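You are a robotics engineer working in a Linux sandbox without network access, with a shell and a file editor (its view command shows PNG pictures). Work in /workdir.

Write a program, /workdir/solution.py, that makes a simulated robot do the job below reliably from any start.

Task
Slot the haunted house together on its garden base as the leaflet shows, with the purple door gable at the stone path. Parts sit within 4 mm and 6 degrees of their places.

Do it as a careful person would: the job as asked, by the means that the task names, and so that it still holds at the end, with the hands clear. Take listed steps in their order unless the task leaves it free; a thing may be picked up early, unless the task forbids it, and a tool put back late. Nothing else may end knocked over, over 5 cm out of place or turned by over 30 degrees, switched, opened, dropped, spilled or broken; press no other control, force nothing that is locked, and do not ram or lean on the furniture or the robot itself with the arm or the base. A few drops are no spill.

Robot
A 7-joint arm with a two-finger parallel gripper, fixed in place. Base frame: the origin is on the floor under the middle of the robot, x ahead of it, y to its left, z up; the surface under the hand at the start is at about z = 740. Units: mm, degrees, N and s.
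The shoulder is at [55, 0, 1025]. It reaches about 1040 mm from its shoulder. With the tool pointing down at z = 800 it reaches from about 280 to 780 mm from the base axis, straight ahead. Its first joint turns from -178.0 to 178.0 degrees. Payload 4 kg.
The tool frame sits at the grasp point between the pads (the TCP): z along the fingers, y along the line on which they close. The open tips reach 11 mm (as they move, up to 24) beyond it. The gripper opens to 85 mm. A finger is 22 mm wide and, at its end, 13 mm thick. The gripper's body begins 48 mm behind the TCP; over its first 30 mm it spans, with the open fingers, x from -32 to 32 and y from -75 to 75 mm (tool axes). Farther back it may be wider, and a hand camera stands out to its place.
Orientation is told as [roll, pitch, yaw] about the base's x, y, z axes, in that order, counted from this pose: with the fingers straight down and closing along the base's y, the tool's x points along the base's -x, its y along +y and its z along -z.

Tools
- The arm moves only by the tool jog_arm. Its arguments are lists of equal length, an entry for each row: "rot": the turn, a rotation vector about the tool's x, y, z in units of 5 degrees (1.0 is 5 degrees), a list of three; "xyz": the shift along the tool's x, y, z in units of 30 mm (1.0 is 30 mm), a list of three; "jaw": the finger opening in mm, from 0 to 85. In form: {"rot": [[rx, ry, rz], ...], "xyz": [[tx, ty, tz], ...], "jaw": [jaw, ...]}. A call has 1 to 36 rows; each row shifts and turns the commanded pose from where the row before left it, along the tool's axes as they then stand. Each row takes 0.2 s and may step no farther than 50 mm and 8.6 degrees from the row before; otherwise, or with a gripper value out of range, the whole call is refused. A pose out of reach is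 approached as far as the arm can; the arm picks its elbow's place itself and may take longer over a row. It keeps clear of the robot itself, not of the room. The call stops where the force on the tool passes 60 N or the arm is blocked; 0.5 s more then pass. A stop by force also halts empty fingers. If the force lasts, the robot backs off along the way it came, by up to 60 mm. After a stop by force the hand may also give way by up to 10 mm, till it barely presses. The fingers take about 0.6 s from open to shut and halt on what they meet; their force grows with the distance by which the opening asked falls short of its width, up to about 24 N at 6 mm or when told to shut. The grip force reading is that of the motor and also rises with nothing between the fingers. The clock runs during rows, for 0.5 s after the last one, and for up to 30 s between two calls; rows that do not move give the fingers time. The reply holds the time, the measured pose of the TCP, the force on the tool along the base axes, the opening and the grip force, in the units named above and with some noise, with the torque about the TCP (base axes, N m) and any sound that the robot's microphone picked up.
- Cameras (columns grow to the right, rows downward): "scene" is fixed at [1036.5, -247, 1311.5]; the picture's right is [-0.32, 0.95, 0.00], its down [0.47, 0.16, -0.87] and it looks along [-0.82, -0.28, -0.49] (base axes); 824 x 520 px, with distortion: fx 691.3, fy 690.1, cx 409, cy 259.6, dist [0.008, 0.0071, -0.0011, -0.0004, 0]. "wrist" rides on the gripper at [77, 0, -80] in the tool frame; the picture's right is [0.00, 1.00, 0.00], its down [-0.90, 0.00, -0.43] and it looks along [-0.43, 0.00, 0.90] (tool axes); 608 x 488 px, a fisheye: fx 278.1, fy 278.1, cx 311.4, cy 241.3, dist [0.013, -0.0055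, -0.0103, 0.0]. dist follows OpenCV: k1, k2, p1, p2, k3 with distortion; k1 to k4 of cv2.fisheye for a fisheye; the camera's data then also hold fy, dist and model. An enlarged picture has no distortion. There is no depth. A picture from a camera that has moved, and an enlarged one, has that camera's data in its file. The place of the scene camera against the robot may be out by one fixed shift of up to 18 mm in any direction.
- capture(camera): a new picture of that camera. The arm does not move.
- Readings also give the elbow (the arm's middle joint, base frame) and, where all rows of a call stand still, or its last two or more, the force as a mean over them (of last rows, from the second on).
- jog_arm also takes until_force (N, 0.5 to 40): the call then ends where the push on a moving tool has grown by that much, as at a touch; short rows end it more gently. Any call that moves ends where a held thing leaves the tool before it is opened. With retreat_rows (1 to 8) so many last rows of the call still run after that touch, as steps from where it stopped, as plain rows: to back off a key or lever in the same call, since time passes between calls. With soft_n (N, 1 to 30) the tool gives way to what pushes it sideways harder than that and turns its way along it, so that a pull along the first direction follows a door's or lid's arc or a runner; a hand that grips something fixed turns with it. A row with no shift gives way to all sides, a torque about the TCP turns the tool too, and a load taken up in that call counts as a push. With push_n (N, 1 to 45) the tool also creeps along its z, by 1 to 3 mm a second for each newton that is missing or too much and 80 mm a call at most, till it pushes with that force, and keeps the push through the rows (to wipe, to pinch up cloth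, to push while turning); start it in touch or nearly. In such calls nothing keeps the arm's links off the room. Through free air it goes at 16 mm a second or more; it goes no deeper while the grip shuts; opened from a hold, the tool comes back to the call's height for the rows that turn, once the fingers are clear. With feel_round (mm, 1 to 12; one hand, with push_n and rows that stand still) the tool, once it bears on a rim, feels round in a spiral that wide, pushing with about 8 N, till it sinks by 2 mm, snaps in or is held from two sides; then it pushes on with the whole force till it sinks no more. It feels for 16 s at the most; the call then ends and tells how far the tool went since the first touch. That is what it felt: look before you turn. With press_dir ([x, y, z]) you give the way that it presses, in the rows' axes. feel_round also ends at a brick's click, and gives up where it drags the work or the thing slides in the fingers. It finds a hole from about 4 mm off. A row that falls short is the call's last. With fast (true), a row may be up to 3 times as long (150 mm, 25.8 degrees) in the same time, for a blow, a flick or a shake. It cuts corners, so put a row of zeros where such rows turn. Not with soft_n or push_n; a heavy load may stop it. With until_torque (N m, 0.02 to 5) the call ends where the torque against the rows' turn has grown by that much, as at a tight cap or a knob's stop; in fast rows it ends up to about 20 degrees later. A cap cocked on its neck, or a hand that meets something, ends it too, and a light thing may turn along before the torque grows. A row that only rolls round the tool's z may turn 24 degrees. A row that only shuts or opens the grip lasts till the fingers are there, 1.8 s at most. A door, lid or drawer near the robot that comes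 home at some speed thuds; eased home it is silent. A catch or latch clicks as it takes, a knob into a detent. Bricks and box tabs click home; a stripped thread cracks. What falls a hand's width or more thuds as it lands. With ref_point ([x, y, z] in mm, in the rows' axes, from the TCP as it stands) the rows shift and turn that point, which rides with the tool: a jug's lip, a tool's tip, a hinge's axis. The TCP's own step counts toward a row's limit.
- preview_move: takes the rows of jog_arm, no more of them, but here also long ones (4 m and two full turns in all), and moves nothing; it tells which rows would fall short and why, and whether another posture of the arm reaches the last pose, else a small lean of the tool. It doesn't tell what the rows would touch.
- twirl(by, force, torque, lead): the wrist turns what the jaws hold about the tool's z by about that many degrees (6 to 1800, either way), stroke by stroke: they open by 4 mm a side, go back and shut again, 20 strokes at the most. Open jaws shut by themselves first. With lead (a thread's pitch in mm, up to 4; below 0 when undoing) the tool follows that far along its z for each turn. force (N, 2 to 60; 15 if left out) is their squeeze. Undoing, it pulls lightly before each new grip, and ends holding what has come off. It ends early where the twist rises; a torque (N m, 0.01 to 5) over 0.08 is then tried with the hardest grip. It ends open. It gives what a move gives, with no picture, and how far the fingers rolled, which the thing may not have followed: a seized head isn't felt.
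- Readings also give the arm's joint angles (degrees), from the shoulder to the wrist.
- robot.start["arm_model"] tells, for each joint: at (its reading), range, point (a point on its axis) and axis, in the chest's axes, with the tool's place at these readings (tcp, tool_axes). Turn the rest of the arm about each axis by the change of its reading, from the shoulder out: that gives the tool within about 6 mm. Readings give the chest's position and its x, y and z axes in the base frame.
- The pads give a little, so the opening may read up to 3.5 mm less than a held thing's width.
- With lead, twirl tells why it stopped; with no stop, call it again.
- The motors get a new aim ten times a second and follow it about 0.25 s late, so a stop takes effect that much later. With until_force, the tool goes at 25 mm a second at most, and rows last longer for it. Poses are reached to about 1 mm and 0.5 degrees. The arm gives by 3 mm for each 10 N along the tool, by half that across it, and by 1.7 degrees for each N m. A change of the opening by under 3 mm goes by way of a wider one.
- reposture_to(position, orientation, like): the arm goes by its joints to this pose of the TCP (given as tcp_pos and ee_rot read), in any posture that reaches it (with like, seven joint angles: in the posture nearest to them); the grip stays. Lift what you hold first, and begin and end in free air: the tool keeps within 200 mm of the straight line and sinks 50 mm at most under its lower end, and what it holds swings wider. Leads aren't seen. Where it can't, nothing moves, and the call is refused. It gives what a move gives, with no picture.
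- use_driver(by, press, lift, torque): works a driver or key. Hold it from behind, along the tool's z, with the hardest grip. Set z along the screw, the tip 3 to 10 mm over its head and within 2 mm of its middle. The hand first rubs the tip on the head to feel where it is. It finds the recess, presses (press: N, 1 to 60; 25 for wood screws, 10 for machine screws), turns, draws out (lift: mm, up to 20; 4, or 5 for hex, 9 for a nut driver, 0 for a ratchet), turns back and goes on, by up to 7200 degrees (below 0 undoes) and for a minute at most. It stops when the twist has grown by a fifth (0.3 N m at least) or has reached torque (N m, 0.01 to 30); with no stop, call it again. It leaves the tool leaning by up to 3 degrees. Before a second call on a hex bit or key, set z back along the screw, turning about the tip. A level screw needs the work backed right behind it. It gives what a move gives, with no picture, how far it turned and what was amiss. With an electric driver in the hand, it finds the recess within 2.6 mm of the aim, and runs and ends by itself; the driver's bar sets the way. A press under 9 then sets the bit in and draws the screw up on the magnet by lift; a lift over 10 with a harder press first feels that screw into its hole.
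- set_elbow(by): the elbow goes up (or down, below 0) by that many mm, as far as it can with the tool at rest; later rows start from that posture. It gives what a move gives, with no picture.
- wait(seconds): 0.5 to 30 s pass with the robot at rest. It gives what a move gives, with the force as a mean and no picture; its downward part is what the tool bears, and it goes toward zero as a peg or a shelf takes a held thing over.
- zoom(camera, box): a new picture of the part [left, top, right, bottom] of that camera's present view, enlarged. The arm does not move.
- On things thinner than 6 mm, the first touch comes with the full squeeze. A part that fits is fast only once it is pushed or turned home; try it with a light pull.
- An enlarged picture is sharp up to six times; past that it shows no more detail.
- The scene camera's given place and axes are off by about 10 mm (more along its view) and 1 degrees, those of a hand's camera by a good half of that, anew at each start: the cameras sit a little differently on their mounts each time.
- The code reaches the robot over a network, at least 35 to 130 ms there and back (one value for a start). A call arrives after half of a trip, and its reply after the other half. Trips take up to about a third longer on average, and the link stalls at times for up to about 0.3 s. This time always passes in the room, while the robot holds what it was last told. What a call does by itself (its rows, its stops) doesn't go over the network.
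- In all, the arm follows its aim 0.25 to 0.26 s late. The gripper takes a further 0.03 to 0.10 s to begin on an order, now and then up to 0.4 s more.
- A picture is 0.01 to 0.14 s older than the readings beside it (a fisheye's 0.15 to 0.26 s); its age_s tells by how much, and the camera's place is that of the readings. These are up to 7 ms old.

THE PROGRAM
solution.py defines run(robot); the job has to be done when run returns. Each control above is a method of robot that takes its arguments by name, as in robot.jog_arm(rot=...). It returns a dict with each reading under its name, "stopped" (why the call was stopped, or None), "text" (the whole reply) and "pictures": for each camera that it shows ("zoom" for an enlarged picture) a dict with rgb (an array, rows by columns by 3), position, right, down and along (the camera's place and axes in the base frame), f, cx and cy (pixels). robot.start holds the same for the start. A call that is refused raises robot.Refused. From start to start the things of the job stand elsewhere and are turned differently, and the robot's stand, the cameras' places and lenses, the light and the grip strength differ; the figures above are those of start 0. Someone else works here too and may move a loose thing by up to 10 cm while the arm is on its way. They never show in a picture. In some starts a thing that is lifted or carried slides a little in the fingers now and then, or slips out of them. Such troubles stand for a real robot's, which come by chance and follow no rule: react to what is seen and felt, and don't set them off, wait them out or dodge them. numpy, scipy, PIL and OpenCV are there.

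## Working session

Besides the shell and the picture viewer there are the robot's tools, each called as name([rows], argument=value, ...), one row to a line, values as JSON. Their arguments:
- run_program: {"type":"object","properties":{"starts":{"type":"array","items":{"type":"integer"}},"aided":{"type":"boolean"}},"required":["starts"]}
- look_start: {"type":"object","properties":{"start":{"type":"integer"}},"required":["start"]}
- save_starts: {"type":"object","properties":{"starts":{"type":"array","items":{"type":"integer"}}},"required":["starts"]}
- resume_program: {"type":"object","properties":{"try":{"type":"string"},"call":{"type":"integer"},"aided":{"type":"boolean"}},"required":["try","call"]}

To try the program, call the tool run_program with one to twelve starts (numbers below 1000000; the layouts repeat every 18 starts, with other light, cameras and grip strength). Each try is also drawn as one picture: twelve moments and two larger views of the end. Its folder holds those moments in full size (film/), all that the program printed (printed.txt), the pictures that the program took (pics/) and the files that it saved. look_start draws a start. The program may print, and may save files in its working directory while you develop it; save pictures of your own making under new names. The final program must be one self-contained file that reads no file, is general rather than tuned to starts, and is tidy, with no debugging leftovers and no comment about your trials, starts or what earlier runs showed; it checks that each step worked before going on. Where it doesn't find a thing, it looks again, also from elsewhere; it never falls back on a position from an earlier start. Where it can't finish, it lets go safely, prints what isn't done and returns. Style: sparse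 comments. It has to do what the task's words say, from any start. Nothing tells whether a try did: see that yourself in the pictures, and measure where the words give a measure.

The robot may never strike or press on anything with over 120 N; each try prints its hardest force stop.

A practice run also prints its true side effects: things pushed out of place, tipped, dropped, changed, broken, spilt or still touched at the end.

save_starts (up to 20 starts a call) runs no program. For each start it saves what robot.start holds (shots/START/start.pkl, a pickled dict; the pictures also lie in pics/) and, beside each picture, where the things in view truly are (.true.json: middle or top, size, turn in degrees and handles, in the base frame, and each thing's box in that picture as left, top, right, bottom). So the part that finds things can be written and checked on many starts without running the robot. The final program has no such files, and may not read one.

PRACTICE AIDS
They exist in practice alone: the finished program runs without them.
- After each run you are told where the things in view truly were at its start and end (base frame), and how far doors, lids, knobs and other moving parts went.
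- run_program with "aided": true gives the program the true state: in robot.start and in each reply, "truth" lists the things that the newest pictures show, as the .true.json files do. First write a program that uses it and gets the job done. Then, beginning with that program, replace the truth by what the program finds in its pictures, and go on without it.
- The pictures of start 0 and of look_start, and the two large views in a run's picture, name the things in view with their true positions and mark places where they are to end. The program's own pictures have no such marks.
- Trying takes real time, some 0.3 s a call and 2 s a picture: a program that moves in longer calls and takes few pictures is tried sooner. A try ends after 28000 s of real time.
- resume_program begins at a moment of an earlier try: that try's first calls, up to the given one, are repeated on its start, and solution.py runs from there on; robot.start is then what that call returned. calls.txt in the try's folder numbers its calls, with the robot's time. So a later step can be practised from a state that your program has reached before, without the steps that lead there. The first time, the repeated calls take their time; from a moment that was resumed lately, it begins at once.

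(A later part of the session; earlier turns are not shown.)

run_program(starts=[150,168,154,155,156,157,158,171,177,178,179,184], aided=true)

```text
start 150: the program ran to its end; ended at 285 s after 135 calls; force stops 0; side effects: none; picture: runs/025_start150/film.png
truly, at the start (base frame, mm): garden base middle [601.0, -369.0, 748.0], turned -132.0 degrees; door gable middle [750.0, -231.0, 811.0], turned -132.0 degrees; window gable middle [498.0, -551.0, 811.0], turned -133.0 degrees; bare tree middle [443.0, -501.0, 796.0], turned -133.0 degrees; ghost middle [639.0, -130.0, 778.0], turned -132.0 degrees; house side middle [694.0, -180.0, 779.0], turned -132.0 degrees; house side middle [387.0, -450.0, 779.0], turned -133.0 degrees; house roof middle [486.0, -218.0, 789.0], turned 120.0 degrees; slotted block middle [443.0, -501.0, 748.0], turned -133.0 degrees; slotted block middle [694.0, -180.0, 748.0], turned -132.0 degrees
truly, at the end (base frame, mm): garden base middle [602.0, -369.0, 748.0], turned -131.0 degrees; door gable middle [605.0, -335.0, 811.0], turned -132.0 degrees; window gable middle [663.0, -384.0, 811.0], turned -132.0 degrees; bare tree middle [443.0, -500.0, 796.0], turned -133.0 degrees; ghost middle [638.0, -130.0, 778.0], turned -132.0 degrees; house side middle [694.0, -180.0, 779.0], turned -132.0 degrees; house side middle [387.0, -450.0, 779.0], turned -133.0 degrees; house roof middle [486.0, -218.0, 789.0], turned 120.0 degrees; slotted block middle [443.0, -501.0, 748.0], turned -133.0 degrees; slotted block middle [694.0, -180.0, 748.0], turned -132.0 degrees
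[27 52s] DROP window gable 0 0.41 [ 482. -533.  882.]
[29 54s] Setback: the window gable slipped
[84 165s] DROP door gable 0 0.84 [ 749. -229.  903.]
[86 167s] Setback: the door gable slipped
[135 285s] The house is together.
real 684 cpu 110

start 168: the program ran to its end; ended at 534 s after 234 calls; force stops 0; side effects: none; picture: runs/025_start168/film.png
truly, at the start (base frame, mm): garden base middle [601.0, -369.0, 748.0], turned -132.0 degrees; door gable middle [750.0, -231.0, 811.0], turned -132.0 degrees; window gable middle [498.0, -551.0, 811.0], turned -133.0 degrees; bare tree middle [443.0, -501.0, 796.0], turned -133.0 degrees; ghost middle [639.0, -130.0, 778.0], turned -132.0 degrees; house side middle [694.0, -180.0, 779.0], turned -132.0 degrees; house side middle [387.0, -450.0, 779.0], turned -133.0 degrees; house roof middle [486.0, -218.0, 789.0], turned 120.0 degrees; slotted block middle [694.0, -180.0, 748.0], turned -132.0 degrees
truly, at the end (base frame, mm): garden base middle [598.0, -367.0, 748.0], turned -131.0 degrees; door gable middle [601.0, -333.0, 811.0], turned -131.0 degrees; window gable middle [658.0, -383.0, 811.0], turned -131.0 degrees; bare tree middle [437.0, -493.0, 796.0], turned -133.0 degrees; ghost middle [639.0, -130.0, 778.0], turned -132.0 degrees; house side middle [694.0, -180.0, 779.0], turned -132.0 degrees; house side middle [381.0, -442.0, 779.0], turned -132.0 degrees; house roof middle [486.0, -218.0, 789.0], turned 120.0 degrees; slotted block middle [437.0, -493.0, 748.0], turned -132.0 degrees; slotted block middle [694.0, -180.0, 748.0], turned -132.0 degrees
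[29 66s] DROP window gable 1 0.75 [ 606. -355.  903.]
[31 69s] Setback: the window gable slipped
[190 433s] DROP door gable 1 0.12 [ 694. -263.  903.]
[192 435s] Setback: the door gable slipped
[234 534s] The house is together.
real 970 cpu 178

start 154: the program ran to its end; ended at 497 s after 252 calls; force stops 0; side effects: none; picture: runs/025_start154/film.png
truly, at the start (base frame, mm): garden base middle [189.0, -659.0, 748.0], turned -91.0 degrees; door gable middle [375.0, -615.0, 811.0], turned 151.0 degrees; window gable middle [20.0, -620.0, 811.0], turned -177.0 degrees; bare tree middle [16.0, -545.0, 796.0], turned -177.0 degrees; ghost middle [447.0, -484.0, 778.0], turned 151.0 degrees; house side middle [411.0, -550.0, 779.0], turned 151.0 degrees; house side middle [12.0, -470.0, 779.0], turned -177.0 degrees; house roof middle [209.0, -436.0, 789.0], turned 11.0 degrees; slotted block middle [16.0, -545.0, 748.0], turned -177.0 degrees; short leg middle [-304.0, -681.0, 775.0], turned 0.0 degrees; short leg middle [-304.0, -727.0, 775.0], turned 0.0 degrees; long leg middle [-296.0, -773.0, 777.0], turned 0.0 degrees; leg block middle [-300.0, -750.0, 751.0], turned 180.0 degrees
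truly, at the end (base frame, mm): garden base middle [189.0, -650.0, 748.0], turned -92.0 degrees; door gable middle [170.0, -621.0, 811.0], turned 88.0 degrees; window gable middle [246.0, -624.0, 811.0], turned 88.0 degrees; bare tree middle [16.0, -546.0, 796.0], turned -177.0 degrees; ghost middle [447.0, -484.0, 778.0], turned 151.0 degrees; house side middle [411.0, -550.0, 779.0], turned 151.0 degrees; house side middle [12.0, -471.0, 779.0], turned -177.0 degrees; house roof middle [209.0, -436.0, 789.0], turned 11.0 degrees; slotted block middle [16.0, -546.0, 748.0], turned -177.0 degrees; slotted block middle [411.0, -550.0, 748.0], turned 151.0 degrees
[25 58s] DROP window gable 1 0.79 [ 243. -646.  904.]
[27 61s] Setback: the window gable slipped
[112 250s] DROP door gable 1 0.11 [ 328. -617.  902.]
[114 252s] Setback: the door gable slipped
[144 322s] Setback: the arm was stopped in row 1: the held thing left the tool; the commanded pose is now the measured one
[252 497s] The house is together.
real 996 cpu 154

start 155: the program ran to its end; ended at 276 s after 133 calls; force stops 0; side effects: none; picture: runs/025_start155/film.png
truly, at the start (base frame, mm): garden base middle [318.0, -609.0, 748.0], turned -169.0 degrees; door gable middle [510.0, -610.0, 811.0], turned 180.0 degrees; window gable middle [127.0, -556.0, 811.0], turned -173.0 degrees; bare tree middle [118.0, -482.0, 796.0], turned -173.0 degrees; ghost middle [510.0, -460.0, 778.0], turned 180.0 degrees; house side middle [510.0, -535.0, 779.0], turned 180.0 degrees; house side middle [109.0, -407.0, 779.0], turned -173.0 degrees; house roof middle [517.0, -359.0, 789.0], turned -6.0 degrees; slotted block middle [510.0, -535.0, 748.0], turned -180.0 degrees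; slotted block middle [118.0, -482.0, 748.0], turned -173.0 degrees
truly, at the end (base frame, mm): garden base middle [318.0, -609.0, 748.0], turned -169.0 degrees; door gable middle [341.0, -584.0, 811.0], turned -169.0 degrees; window gable middle [356.0, -658.0, 811.0], turned 11.0 degrees; bare tree middle [118.0, -481.0, 796.0], turned -173.0 degrees; ghost middle [510.0, -459.0, 778.0], turned 180.0 degrees; house side middle [510.0, -534.0, 779.0], turned 180.0 degrees; house side middle [109.0, -407.0, 779.0], turned -173.0 degrees; house roof middle [517.0, -359.0, 789.0], turned -6.0 degrees; slotted block middle [118.0, -481.0, 748.0], turned -173.0 degrees; slotted block middle [510.0, -534.0, 748.0], turned 180.0 degrees
[25 54s] DROP window gable 0 0.72 [ 128. -562.  905.]
[27 56s] Setback: the window gable slipped
[84 176s] DROP door gable 0 0.25 [ 505. -608.  853.]
[86 179s] Setback: the door gable slipped
[133 276s] The house is together.
real 620 cpu 94

start 156: the program ran to its end; ended at 375 s after 204 calls; force stops 0; side effects: none; picture: runs/025_start156/film.png
truly, at the start (base frame, mm): garden base middle [314.0, -562.0, 748.0], turned -178.0 degrees; door gable middle [564.0, -568.0, 811.0], turned -160.0 degrees; window gable middle [116.0, -576.0, 811.0], turned 175.0 degrees; bare tree middle [123.0, -501.0, 796.0], turned 175.0 degrees; ghost middle [514.0, -427.0, 778.0], turned -160.0 degrees; house side middle [539.0, -498.0, 779.0], turned -160.0 degrees; house side middle [129.0, -427.0, 779.0], turned 175.0 degrees; house roof middle [286.0, -397.0, 789.0], turned -170.0 degrees; slotted block middle [123.0, -501.0, 748.0], turned 175.0 degrees; short leg middle [-204.0, -631.0, 775.0], turned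 0.0 degrees
truly, at the end (base frame, mm): garden base middle [315.0, -561.0, 748.0], turned -178.0 degrees; door gable middle [342.0, -540.0, 811.0], turned -178.0 degrees; window gable middle [346.0, -616.0, 811.0], turned 2.0 degrees; bare tree middle [123.0, -501.0, 796.0], turned 175.0 degrees; ghost middle [514.0, -426.0, 778.0], turned -160.0 degrees; house side middle [540.0, -497.0, 779.0], turned -160.0 degrees; house side middle [129.0, -427.0, 779.0], turned 175.0 degrees; house roof middle [286.0, -397.0, 789.0], turned -170.0 degrees; slotted block middle [123.0, -501.0, 748.0], turned 175.0 degrees; slotted block middle [539.0, -497.0, 748.0], turned -160.0 degrees; leaflet middle [261.0, -811.0, 873.0], turned -177.0 degrees
[24 52s] DROP window gable 1 0.17 [ 204. -592.  903.]
[26 54s] Setback: the window gable slipped
[81 174s] DROP door gable 0 0.26 [ 549. -544.  855.]
[83 176s] Setback: the door gable slipped
[162 302s] Setback: the door gable would not go in
[204 375s] The house is together.
real 859 cpu 122

start 157: the program ran to its end; ended at 347 s after 157 calls; force stops 0; side effects: none; picture: runs/025_start157/film.png
truly, at the start (base frame, mm): garden base middle [224.0, -608.0, 748.0], turned 174.0 degrees; door gable middle [425.0, -582.0, 811.0], turned 175.0 degrees; window gable middle [7.0, -584.0, 811.0], turned 177.0 degrees; bare tree middle [11.0, -509.0, 796.0], turned 177.0 degrees; ghost middle [439.0, -433.0, 778.0], turned 175.0 degrees; house side middle [432.0, -508.0, 779.0], turned 175.0 degrees; house side middle [15.0, -434.0, 779.0], turned 177.0 degrees; house roof middle [199.0, -409.0, 789.0], turned -82.0 degrees; slotted block middle [432.0, -508.0, 748.0], turned 175.0 degrees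; slotted block middle [11.0, -509.0, 748.0], turned 177.0 degrees
truly, at the end (base frame, mm): garden base middle [224.0, -608.0, 748.0], turned 174.0 degrees; door gable middle [254.0, -591.0, 811.0], turned 174.0 degrees; window gable middle [245.0, -667.0, 811.0], turned 174.0 degrees; bare tree middle [11.0, -509.0, 796.0], turned 177.0 degrees; ghost middle [439.0, -434.0, 778.0], turned 174.0 degrees; house side middle [432.0, -509.0, 779.0], turned 174.0 degrees; house side middle [16.0, -434.0, 779.0], turned 177.0 degrees; house roof middle [199.0, -409.0, 789.0], turned -82.0 degrees; slotted block middle [11.0, -509.0, 748.0], turned 177.0 degrees; slotted block middle [432.0, -509.0, 748.0], turned 174.0 degrees; leaflet middle [181.0, -843.0, 873.0], turned 171.0 degrees
[27 56s] DROP window gable 1 0.44 [ 189. -627.  904.]
[29 59s] Setback: the window gable slipped
[82 179s] DROP door gable 1 0.89 [ 263. -596.  903.]
[84 181s] Setback: the door gable slipped
[157 347s] The house is together.
real 720 cpu 102

start 158: the program ran to its end; ended at 420 s after 203 calls; force stops 0; side effects: none; picture: runs/025_start158/film.png
truly, at the start (base frame, mm): garden base middle [321.0, -604.0, 748.0], turned 97.0 degrees; door gable middle [536.0, -565.0, 811.0], turned 172.0 degrees; window gable middle [119.0, -618.0, 811.0], turned 179.0 degrees; bare tree middle [120.0, -543.0, 796.0], turned 179.0 degrees; ghost middle [557.0, -416.0, 778.0], turned 172.0 degrees; house side middle [546.0, -491.0, 779.0], turned 172.0 degrees; house side middle [122.0, -468.0, 779.0], turned 179.0 degrees; house roof middle [364.0, -399.0, 789.0], turned -74.0 degrees; slotted block middle [120.0, -543.0, 748.0], turned 179.0 degrees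; slotted block middle [546.0, -491.0, 748.0], turned 172.0 degrees
truly, at the end (base frame, mm): garden base middle [321.0, -603.0, 748.0], turned 97.0 degrees; door gable middle [344.0, -629.0, 811.0], turned 97.0 degrees; window gable middle [269.0, -639.0, 811.0], turned -83.0 degrees; bare tree middle [120.0, -543.0, 796.0], turned 179.0 degrees; ghost middle [557.0, -421.0, 778.0], turned 172.0 degrees; house side middle [547.0, -495.0, 779.0], turned 172.0 degrees; house side middle [122.0, -468.0, 779.0], turned 179.0 degrees; house roof middle [364.0, -399.0, 789.0], turned -74.0 degrees; slotted block middle [120.0, -543.0, 748.0], turned 179.0 degrees; slotted block middle [547.0, -495.0, 748.0], turned 172.0 degrees; leaflet middle [273.0, -877.0, 873.0], turned -176.0 degrees
[27 55s] DROP window gable 0 0.86 [ 113. -627.  902.]
[29 57s] Setback: the window gable slipped
[90 185s] DROP door gable 1 0.17 [ 470. -571.  903.]
[92 187s] Setback: the door gable slipped
[123 257s] Setback: the arm was stopped in row 8: the held thing left the tool; the commanded pose is now the measured one
[203 420s] The house is together.
real 846 cpu 135

start 171: the program ran to its end; ended at 447 s after 205 calls; force stops 0; side effects: none; picture: runs/025_start171/film.png
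truly, at the start (base frame, mm): garden base middle [574.0, -363.0, 748.0], turned -133.0 degrees; door gable middle [718.0, -223.0, 811.0], turned -154.0 degrees; window gable middle [466.0, -530.0, 811.0], turned -136.0 degrees; bare tree middle [414.0, -476.0, 796.0], turned -136.0 degrees; ghost middle [651.0, -89.0, 778.0], turned -154.0 degrees; house side middle [685.0, -156.0, 779.0], turned -154.0 degrees; house side middle [361.0, -422.0, 779.0], turned -136.0 degrees; house roof middle [441.0, -245.0, 789.0], turned -67.0 degrees; slotted block middle [414.0, -476.0, 748.0], turned -136.0 degrees; short leg middle [266.0, -767.0, 775.0], turned 45.0 degrees
truly, at the end (base frame, mm): garden base middle [574.0, -363.0, 748.0], turned -133.0 degrees; door gable middle [578.0, -329.0, 811.0], turned -133.0 degrees; window gable middle [634.0, -380.0, 811.0], turned 47.0 degrees; bare tree middle [414.0, -476.0, 796.0], turned -136.0 degrees; ghost middle [652.0, -89.0, 778.0], turned -154.0 degrees; house side middle [685.0, -155.0, 779.0], turned -154.0 degrees; house side middle [362.0, -422.0, 779.0], turned -136.0 degrees; house roof middle [441.0, -245.0, 789.0], turned -67.0 degrees; slotted block middle [414.0, -476.0, 748.0], turned -136.0 degrees; slotted block middle [685.0, -156.0, 748.0], turned -154.0 degrees
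[26 54s] DROP window gable 1 0.82 [ 596. -358.  904.]
[28 56s] Setback: the window gable slipped
[135 280s] DROP door gable 1 0.66 [ 588. -332.  903.]
[137 282s] Setback: the door gable slipped
[164 347s] Setback: the arm was stopped in row 9: the held thing left the tool; the commanded pose is now the measured one
[205 447s] The house is together.
real 921 cpu 147

start 177: the program ran to its end; ended at 1035 s after 435 calls; force stops 0; side effects: none; picture: runs/025_start177/film.png
truly, at the start (base frame, mm): garden base middle [262.0, -656.0, 748.0], turned -168.0 degrees; door gable middle [522.0, -638.0, 811.0], turned -161.0 degrees; window gable middle [50.0, -631.0, 811.0], turned 178.0 degrees; bare tree middle [53.0, -557.0, 796.0], turned 178.0 degrees; ghost middle [473.0, -496.0, 778.0], turned -161.0 degrees; house side middle [498.0, -567.0, 779.0], turned -161.0 degrees; house side middle [56.0, -482.0, 779.0], turned 178.0 degrees; house roof middle [242.0, -446.0, 789.0], turned -19.0 degrees; slotted block middle [498.0, -567.0, 748.0], turned -161.0 degrees; slotted block middle [53.0, -557.0, 748.0], turned 178.0 degrees
truly, at the end (base frame, mm): garden base middle [257.0, -629.0, 748.0], turned -167.0 degrees; door gable middle [281.0, -603.0, 811.0], turned -167.0 degrees; window gable middle [297.0, -677.0, 811.0], turned 13.0 degrees; bare tree middle [53.0, -556.0, 796.0], turned 178.0 degrees; ghost middle [462.0, -463.0, 778.0], turned -163.0 degrees; house side middle [484.0, -535.0, 779.0], turned -163.0 degrees; house side middle [57.0, -481.0, 779.0], turned 178.0 degrees; house roof middle [242.0, -446.0, 789.0], turned -19.0 degrees; slotted block middle [53.0, -556.0, 748.0], turned 178.0 degrees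; slotted block middle [483.0, -535.0, 748.0], turned -163.0 degrees
[38 85s] DROP window gable 1 0.89 [ 295. -646.  902.]
[40 87s] Setback: the window gable slipped
[69 164s] Setback: the arm was stopped in row 12: the held thing left the tool; the commanded pose is now the measured one
[96 240s] Setback: the arm was stopped in row 13: the held thing left the tool; the commanded pose is now the measured one
[123 318s] Setback: the grip missed the window gable
[147 389s] Setback: the grip missed the window gable
[170 462s] Setback: the grip missed the window gable
[195 531s] Setback: the grip missed the window gable
[220 598s] Setback: the grip missed the window gable
[357 876s] DROP door gable 2 0.53 [ 281. -603.  780.]
[359 878s] Setback: the door gable slipped
[435 1035s] The house is together.
real 1633 cpu 339

start 178: the program ran to its end; ended at 355 s after 191 calls; force stops 0; side effects: none; picture: runs/025_start178/film.png
truly, at the start (base frame, mm): garden base middle [266.0, -669.0, 748.0], turned -170.0 degrees; door gable middle [459.0, -625.0, 811.0], turned 159.0 degrees; window gable middle [52.0, -687.0, 811.0], turned 180.0 degrees; bare tree middle [52.0, -612.0, 796.0], turned 180.0 degrees; ghost middle [512.0, -484.0, 778.0], turned 159.0 degrees; house side middle [485.0, -555.0, 779.0], turned 159.0 degrees; house side middle [52.0, -537.0, 779.0], turned 180.0 degrees; house roof middle [296.0, -475.0, 789.0], turned -164.0 degrees; short leg middle [-254.0, -681.0, 775.0], turned 0.0 degrees; slotted block middle [52.0, -612.0, 748.0], turned 180.0 degrees; short leg middle [-254.0, -727.0, 775.0], turned 0.0 degrees; long leg middle [-246.0, -773.0, 777.0], turned 0.0 degrees; leg block middle [-250.0, -750.0,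 751.0], turned 180.0 degrees; long leg middle [-246.0, -819.0, 777.0], turned 0.0 degrees
truly, at the end (base frame, mm): garden base middle [290.0, -635.0, 748.0], turned -173.0 degrees; door gable middle [315.0, -612.0, 811.0], turned -172.0 degrees; window gable middle [325.0, -687.0, 811.0], turned -172.0 degrees; bare tree middle [52.0, -612.0, 796.0], turned 180.0 degrees; ghost middle [512.0, -484.0, 778.0], turned 159.0 degrees; house side middle [486.0, -554.0, 779.0], turned 159.0 degrees; house side middle [52.0, -537.0, 779.0], turned 180.0 degrees; house roof middle [296.0, -475.0, 789.0], turned -164.0 degrees; slotted block middle [52.0, -612.0, 748.0], turned 180.0 degrees; slotted block middle [486.0, -554.0, 748.0], turned 159.0 degrees
[50 111s] DROP window gable 2 0.68 [ 322. -689.  777.]
[104 207s] Setback: the window gable would not go in
[172 320s] DROP door gable 2 0.57 [ 317. -619.  779.]
[191 354s] The house is together.
real 785 cpu 104

start 179: the program ran to its end; ended at 409 s after 214 calls; force stops 0; side effects: none; picture: runs/025_start179/film.png
truly, at the start (base frame, mm): garden base middle [204.0, -652.0, 748.0], turned 174.0 degrees; door gable middle [408.0, -631.0, 811.0], turned 161.0 degrees; window gable middle [19.0, -675.0, 811.0], turned -176.0 degrees; bare tree middle [14.0, -600.0, 796.0], turned -176.0 degrees; ghost middle [457.0, -490.0, 778.0], turned 161.0 degrees; house side middle [432.0, -560.0, 779.0], turned 161.0 degrees; house side middle [8.0, -525.0, 779.0], turned -176.0 degrees; house roof middle [243.0, -455.0, 789.0], turned -157.0 degrees; slotted block middle [14.0, -600.0, 748.0], turned -176.0 degrees; slotted block middle [432.0, -560.0, 748.0], turned 161.0 degrees
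truly, at the end (base frame, mm): garden base middle [204.0, -651.0, 748.0], turned 174.0 degrees; door gable middle [234.0, -634.0, 811.0], turned 174.0 degrees; window gable middle [227.0, -710.0, 811.0], turned -6.0 degrees; bare tree middle [14.0, -600.0, 796.0], turned -176.0 degrees; ghost middle [457.0, -491.0, 778.0], turned 161.0 degrees; house side middle [432.0, -561.0, 779.0], turned 161.0 degrees; house side middle [8.0, -525.0, 779.0], turned -176.0 degrees; house roof middle [243.0, -455.0, 789.0], turned -157.0 degrees; slotted block middle [14.0, -600.0, 748.0], turned -176.0 degrees; slotted block middle [432.0, -561.0, 748.0], turned 161.0 degrees; leaflet middle [243.0, -911.0, 873.0], turned -166.0 degrees
[25 48s] DROP window gable 0 0.15 [  24. -668.  854.]
[27 50s] Setback: the window gable slipped
[84 162s] DROP door gable 1 0.57 [ 242. -655.  903.]
[86 164s] Setback: the door gable slipped
[214 409s] The house is together.
real 856 cpu 114

start 184: the program ran to its end; ended at 378 s after 178 calls; force stops 0; side effects: none; picture: runs/025_start184/film.png
truly, at the start (base frame, mm): garden base middle [219.0, -609.0, 748.0], turned -172.0 degrees; door gable middle [441.0, -598.0, 811.0], turned -172.0 degrees; window gable middle [14.0, -714.0, 811.0], turned 177.0 degrees; bare tree middle [18.0, -639.0, 796.0], turned 177.0 degrees; ghost middle [421.0, -449.0, 778.0], turned -172.0 degrees; house side middle [431.0, -523.0, 779.0], turned -172.0 degrees; house side middle [22.0, -565.0, 779.0], turned 177.0 degrees; house roof middle [237.0, -435.0, 789.0], turned 18.0 degrees; slotted block middle [431.0, -523.0, 748.0], turned -172.0 degrees
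truly, at the end (base frame, mm): garden base middle [219.0, -609.0, 748.0], turned -172.0 degrees; door gable middle [244.0, -586.0, 811.0], turned -172.0 degrees; window gable middle [254.0, -661.0, 811.0], turned -172.0 degrees; bare tree middle [19.0, -631.0, 796.0], turned 177.0 degrees; ghost middle [421.0, -449.0, 778.0], turned -172.0 degrees; house side middle [431.0, -523.0, 779.0], turned -172.0 degrees; house side middle [23.0, -559.0, 779.0], turned 177.0 degrees; house roof middle [237.0, -435.0, 789.0], turned 18.0 degrees; slotted block middle [19.0, -634.0, 748.0], turned 177.0 degrees; slotted block middle [431.0, -523.0, 748.0], turned -172.0 degrees
[37 79s] DROP window gable 0 0.2 [  16. -678.  854.]
[39 82s] Setback: the window gable slipped
[94 194s] DROP door gable 1 0.23 [ 332. -590.  905.]
[96 196s] Setback: the door gable slipped
[178 378s] The house is together.
real 751 cpu 97
```

```bash
cd /workdir; ls; ls dev; wc -l dev/vision.py dev/arm.py dev/job.py dev/tail.py solution.py; ls runs | tail -20; cat dev/mk.py
```

```text
__pycache__
dev
pics
runs
shots
solution.py
start0
arm.py
arm_v7.py
arm_v8.py
cases.pkl
cases.py
chk.py
crop.py
dbg.py
drops.py
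ev.py
exp_drag.py
final_v1.py
fit1.py
fit2.py
fit3.py
h1.py
h2.py
head.py
hs.npy
job.py
job_v3.py
job_v4.py
job_v5.py
job_v7.py
job_v8.py
lib.py
llr.py
m.png
m2.png
mk.py
mont.py
off.py
off_v2.py
r_bare_tree.png
r_door_gable.png
r_ghost.png
r_house_side.png
r_window_gable.png
reach.py
show.py
slip.py
survey.py
sv0.png
sv1.png
t1.py
t10.py
t11.py
t12.py
t13.py
t14.py
t15.py
t16.py
t17.py
t18.py
t19.py
t2.py
t20.py
t21.py
t3.py
t4.py
t5.py
t6.py
t7.py
t8.py
t9.py
tail.py
task.py
task_v1.py
task_v2.py
tints.py
tints2.py
v1.py
v2.py
vision.py
vision_v2.py
vision_v3.py
vision_v4.py
vision_v5.py
vision_v6.py
vision_v7.py
vision_v8.py
why.py
wv0.png
wv1.png
x.npy
   632 dev/vision.py
   189 dev/arm.py
   754 dev/job.py
   188 dev/tail.py
  1763 solution.py
  3526 total
024_start150
024_start151
024_start152
024_start153
024_start160
024_start161
024_start166
024_start167
025_start150
025_start154
025_start155
025_start156
025_start157
025_start158
025_start168
025_start171
025_start177
025_start178
025_start179
025_start184
#!/usr/bin/env python3
"""mk.py final | mk.py "dict(...)" [run call]"""
import sys,glob,pickle,zlib,base64,py_compile
src='\n\n'.join(open(f'/workdir/dev/{f}.py').read().strip()+'\n' for f in ('vision','arm','job'))
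a=sys.argv[1:]
if a and a[0]=='final': src=''.join(l for l in src.splitlines(True) if '#DEBUG' not in l)
else:
    opt=eval(a[0]) if a else {}
    if len(a)>1:
        d=a[1] if '/' in a[1] else sorted(glob.glob(f'/workdir/runs/{a[1]}*'),key=len)[0]; L={e['n']:e for e in pickle.load(open(d+'/log.pkl','rb'))}
        n=int(a[2]); opt.update(n=n,state=base64.b64encode(zlib.compress(L[n+1]['state'])).decode())
    src+=open('/workdir/dev/tail.py').read().replace('OPTIONS',repr(opt))
open('/workdir/solution.py','w').write(src); py_compile.compile('/workdir/solution.py',doraise=True)
```

```bash
cd /workdir; cat dev/arm.py
```

```text
# ---------------------------------------------------------------- moving

DOWN = pose(turn=(180, 0, 0))
REACH = 730.0
GIVE = np.array([0.15, 0.15, 0.3])


class Trouble(Exception):
    """A step did not work."""


class Stuck(Trouble):
    """A step did not work, and another try would not help."""


def tilt_of(T):
    return np.degrees(np.arccos(np.clip(-T[2, 2], -1, 1)))


def upward(T):
    """A frame at the tool whose y is the tool's and whose z is as near to straight up as the pads allow."""
    x = np.cross(T[:3, 1], (0, 0, 1))
    frame = T.copy()
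    frame[:3, 0], frame[:3, 2] = x / norm(x), np.cross(x / norm(x), T[:3, 1])
    return frame


def lifted(T, height):
    return pose(height * upward(T)[:3, 2]) @ T


class Arm:
    def __init__(self, robot):
        self.robot, self.now = robot, robot.start
        self.offset = np.zeros(3)
        self.jaw = min(85.0, self.now['opening'])
        self.aim = self.T
        model = self.now['arm_model']
        self.shoulder = np.array([*model['point'][0][:2], 0]) + self.now['chest position']
        self.hand = norm(np.subtract(model['tcp'], model['point'][5]))
        self.links = norm(np.diff(model['point'][1::2], axis=0))
        self.lens = inv(self.T) @ View(self.now['pictures']['wrist'], None).given

    @property
    def T(self):
        """The measured pose of the tool, in the frame in which the wrist camera's place is given."""
        T = pose(self.now['tcp_pos'] + self.offset)
        T[:3, :3] = Rotation.from_euler('xyz', self.now['ee_rot'], degrees=True).as_matrix() @ np.diag([-1, 1, -1])
        return T

    def align(self, tools, lenses):
        """Separates the camera's place on the hand from the offset between the two readings."""
        A = np.vstack([np.c_[T[:3, :3], np.eye(3)] for T in tools] + [np.c_[np.zeros((3, 3)), 0.1 * np.eye(3)]])
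        b = np.concatenate([L[:3, 3] - T[:3, 3] for T, L in zip(tools, lenses)] + [np.zeros(3)])
        x = np.linalg.lstsq(A, b, rcond=None)[0]
        self.lens[:3, 3] = x[:3]
        self.offset = self.offset + x[3:]
        self.aim = pose(x[3:]) @ self.aim

    def stretch(self, T):
        return norm(T[:3, 3] - self.hand * T[:3, 2] - self.shoulder)

    def bend(self, T):
        """The angle between the forearm and the tool, with the elbow up."""
        wrist = T[:3, 3] - self.hand * T[:3, 2] - self.shoulder
        upper, fore, span = *self.links, norm(wrist)
        slope = np.arcsin(wrist[2] / span) - np.arccos(np.clip((span ** 2 + fore ** 2 - upper ** 2) / (2 * span * fore), -1, 1))
        return np.degrees(np.arccos(np.r_[np.cos(slope) * wrist[:2] / norm(wrist[:2]), np.sin(slope)] @ T[:3, 2]))

    def twist(self, T):
        """How far the wrist is rolled from having the camera on the far side."""
        return wrap(bearing(T[:, 1]) + 90 - bearing(T[:3, 3] - self.shoulder))

    def drawn_in(self, T, limit=REACH - 8):
        """T, brought towards the robot as far as the arm's length and the wrist's bend demand."""
        wrist = T[:3, 3] - self.hand * T[:3, 2] - self.shoulder
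        inward = np.r_[-wrist[:2] / norm(wrist[:2]), 0]
        T = pose(inward * max(norm(wrist[:2]) - np.sqrt(max(limit ** 2 - wrist[2] ** 2, 0)), 0)) @ T
        while self.bend(T) > 114 and self.stretch(T) > 400:
            T = pose(2 * inward) @ T
        return T

    def rows(self, poses):
        steps = [inv(a) @ b for a, b in zip([self.aim] + poses, poses)]
        return dict(rot=[(turn_of(s) / 5).tolist() for s in steps], xyz=[(s[:3, 3] / 30).tolist() for s in steps],
                    jaw=[float(self.jaw)] * len(steps))

    def can_pass(self, poses):
        legs = [self.path(a, b, 200, eased=False) for a, b in zip([self.aim] + poses, poses)]
        try:
            reply = self.robot.preview_move(**self.rows([T for leg in legs for T in leg[::-1][::len(leg) // 6 + 1][::-1]]))
        except self.robot.Refused:
            return False
        print('    preview', reply['text'][:150])  #DEBUG
        return 'fall short' not in reply['text']

    def jog(self, poses, **options):
        """Runs through these poses. Returns why it stopped, if it did."""
        for k in range(0, len(poses), 36):
            chain = [self.aim] + poses[k:k + 36]
            self.now = self.robot.jog_arm(**self.rows(chain[1:]), **options)
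            stop, self.aim = self.now['stopped'], chain[-1]
            if not stop and 'out of reach' in self.now['text']:
                stop = 'at the limit of its reach'
            if 'push_n' in options:
                self.aim = self.T @ pose(-GIVE * (self.now['contact_force'] @ self.T[:3, :3]))
            elif stop and 'as much as was asked' in stop:
                line = np.linspace(chain[0][:3, 3], chain[-1][:3, 3], 1000)
                self.aim = pose(line[norm(line - self.T[:3, 3]).argmin()] - self.aim[:3, 3]) @ self.aim
            elif stop or norm(self.T[:3, 3] - self.aim[:3, 3]) > 8:
                self.aim = self.T
            if stop:
                return stop
        return None

    def path(self, a, b, step, eased=True):
        """Poses from a to b, rolling the way that keeps the wrist off its stop."""
        swing = self.twist(b) - self.twist(a) + wrap(bearing(b[:3, 3] - self.shoulder) - bearing(a[:3, 3] - self.shoulder))
        rest = turn_of(inv(a) @ flat(0, 0, 0, -swing) @ b)
        n = max(norm(b[:3, 3] - a[:3, 3]) / step, (abs(swing) + norm(rest)) / 8)
        n = int(n * 1.25 + 3 if eased else n + 1)
        speed = np.minimum(1, np.minimum(np.arange(n) + 0.3, np.arange(n)[::-1] + 0.1) / 1.7) if eased else np.ones(n)
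        poses = []
        for t in np.cumsum(speed) / speed.sum():
            T = flat(0, 0, 0, t * swing) @ a @ pose(turn=t * rest)
            T[:3, 3] = a[:3, 3] + t * (b[:3, 3] - a[:3, 3])
            poses.append(T)
        return poses

    def follow(self, poses):
        stop = self.jog(poses + poses[-1:])
        if stop:
            raise Trouble('the arm was ' + stop)

    def move(self, T, step=30):
        self.follow(self.path(self.aim, T, step))

    def travel(self, T):
        """Rises to the height of T and goes across, or goes across first if T is lower."""
        rise = T[2, 3] - self.aim[2, 3]
        corner = raised(self.aim, rise) if rise > 0 else raised(T, -rise)
        legs = [(self.aim, corner), (corner, T)] if abs(rise) > 4 else [(self.aim, T)]
        limit = max(REACH - 8, min(self.stretch(self.aim), REACH), min(self.stretch(T), REACH))
        self.follow([self.drawn_in(P, limit) for a, b in legs for P in self.path(a, b, 40)])

    def creep(self, T, force, step=5):
        """Goes straight to T unless something is touched first. Returns whether it was."""
        stop = self.jog(self.path(self.aim, T, step, eased=False), until_force=force)
        if stop and 'as much as was asked' not in stop:
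            raise Trouble('the arm was ' + stop)
        return bool(stop)

    def settle(self, T, point=(0, 0, 0), within=0.6, tries=8):
        """Brings a point that rides with the tool to where T puts it."""
        for attempt in range(tries):
            askew = inv(T) @ self.T
            askew[:3, 3] = 0
            goal = T if norm(turn_of(askew)) > 0.6 else T @ pose(point - carry(askew, point))
            miss = carry(self.T, point) - carry(T, point)
            if norm(turn_of(askew)) < 0.6 and norm(miss[:2]) < within * (1 + attempt / 8) and abs(miss[2]) < 1.5:
                return
            if attempt:
                slip = inv(self.aim) @ self.T
                self.aim = self.aim @ pose(0.5 * slip[:3, 3], turn_of(slip) * (abs(turn_of(slip)) > 0.33))
            if self.jog(self.path(self.aim, goal, 5, eased=False) + [goal @ pose((0, 0, 0.02))], until_force=5):
                return

    def straighten(self):
        """Leaves a posture with the shoulder thrown back or the elbow swung out."""
        joints = self.now['joint angles']
        if joints[1] < 0 or abs(joints[2]) > 50:
            way = bearing(self.T[:3, 3] - self.shoulder)
            T = flat(*self.shoulder[:2], 1080, way) @ flat(420, 0, 0) @ DOWN
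            turn = Rotation.from_matrix(T[:3, :3] @ np.diag([-1, 1, -1])).as_euler('xyz', degrees=True)
            try:
                self.now = self.robot.reposture_to(position=T[:3, 3].tolist(), orientation=turn.tolist(),
                                                   like=[float(way), 15, 0, 85, 0, 80, 0])
                self.aim = self.T
            except self.robot.Refused as refusal:
                print('Keeping the first posture:', refusal)

    def grip(self, opening):
        self.jaw = opening
        self.jog([self.aim])
        return self.now['opening']
```

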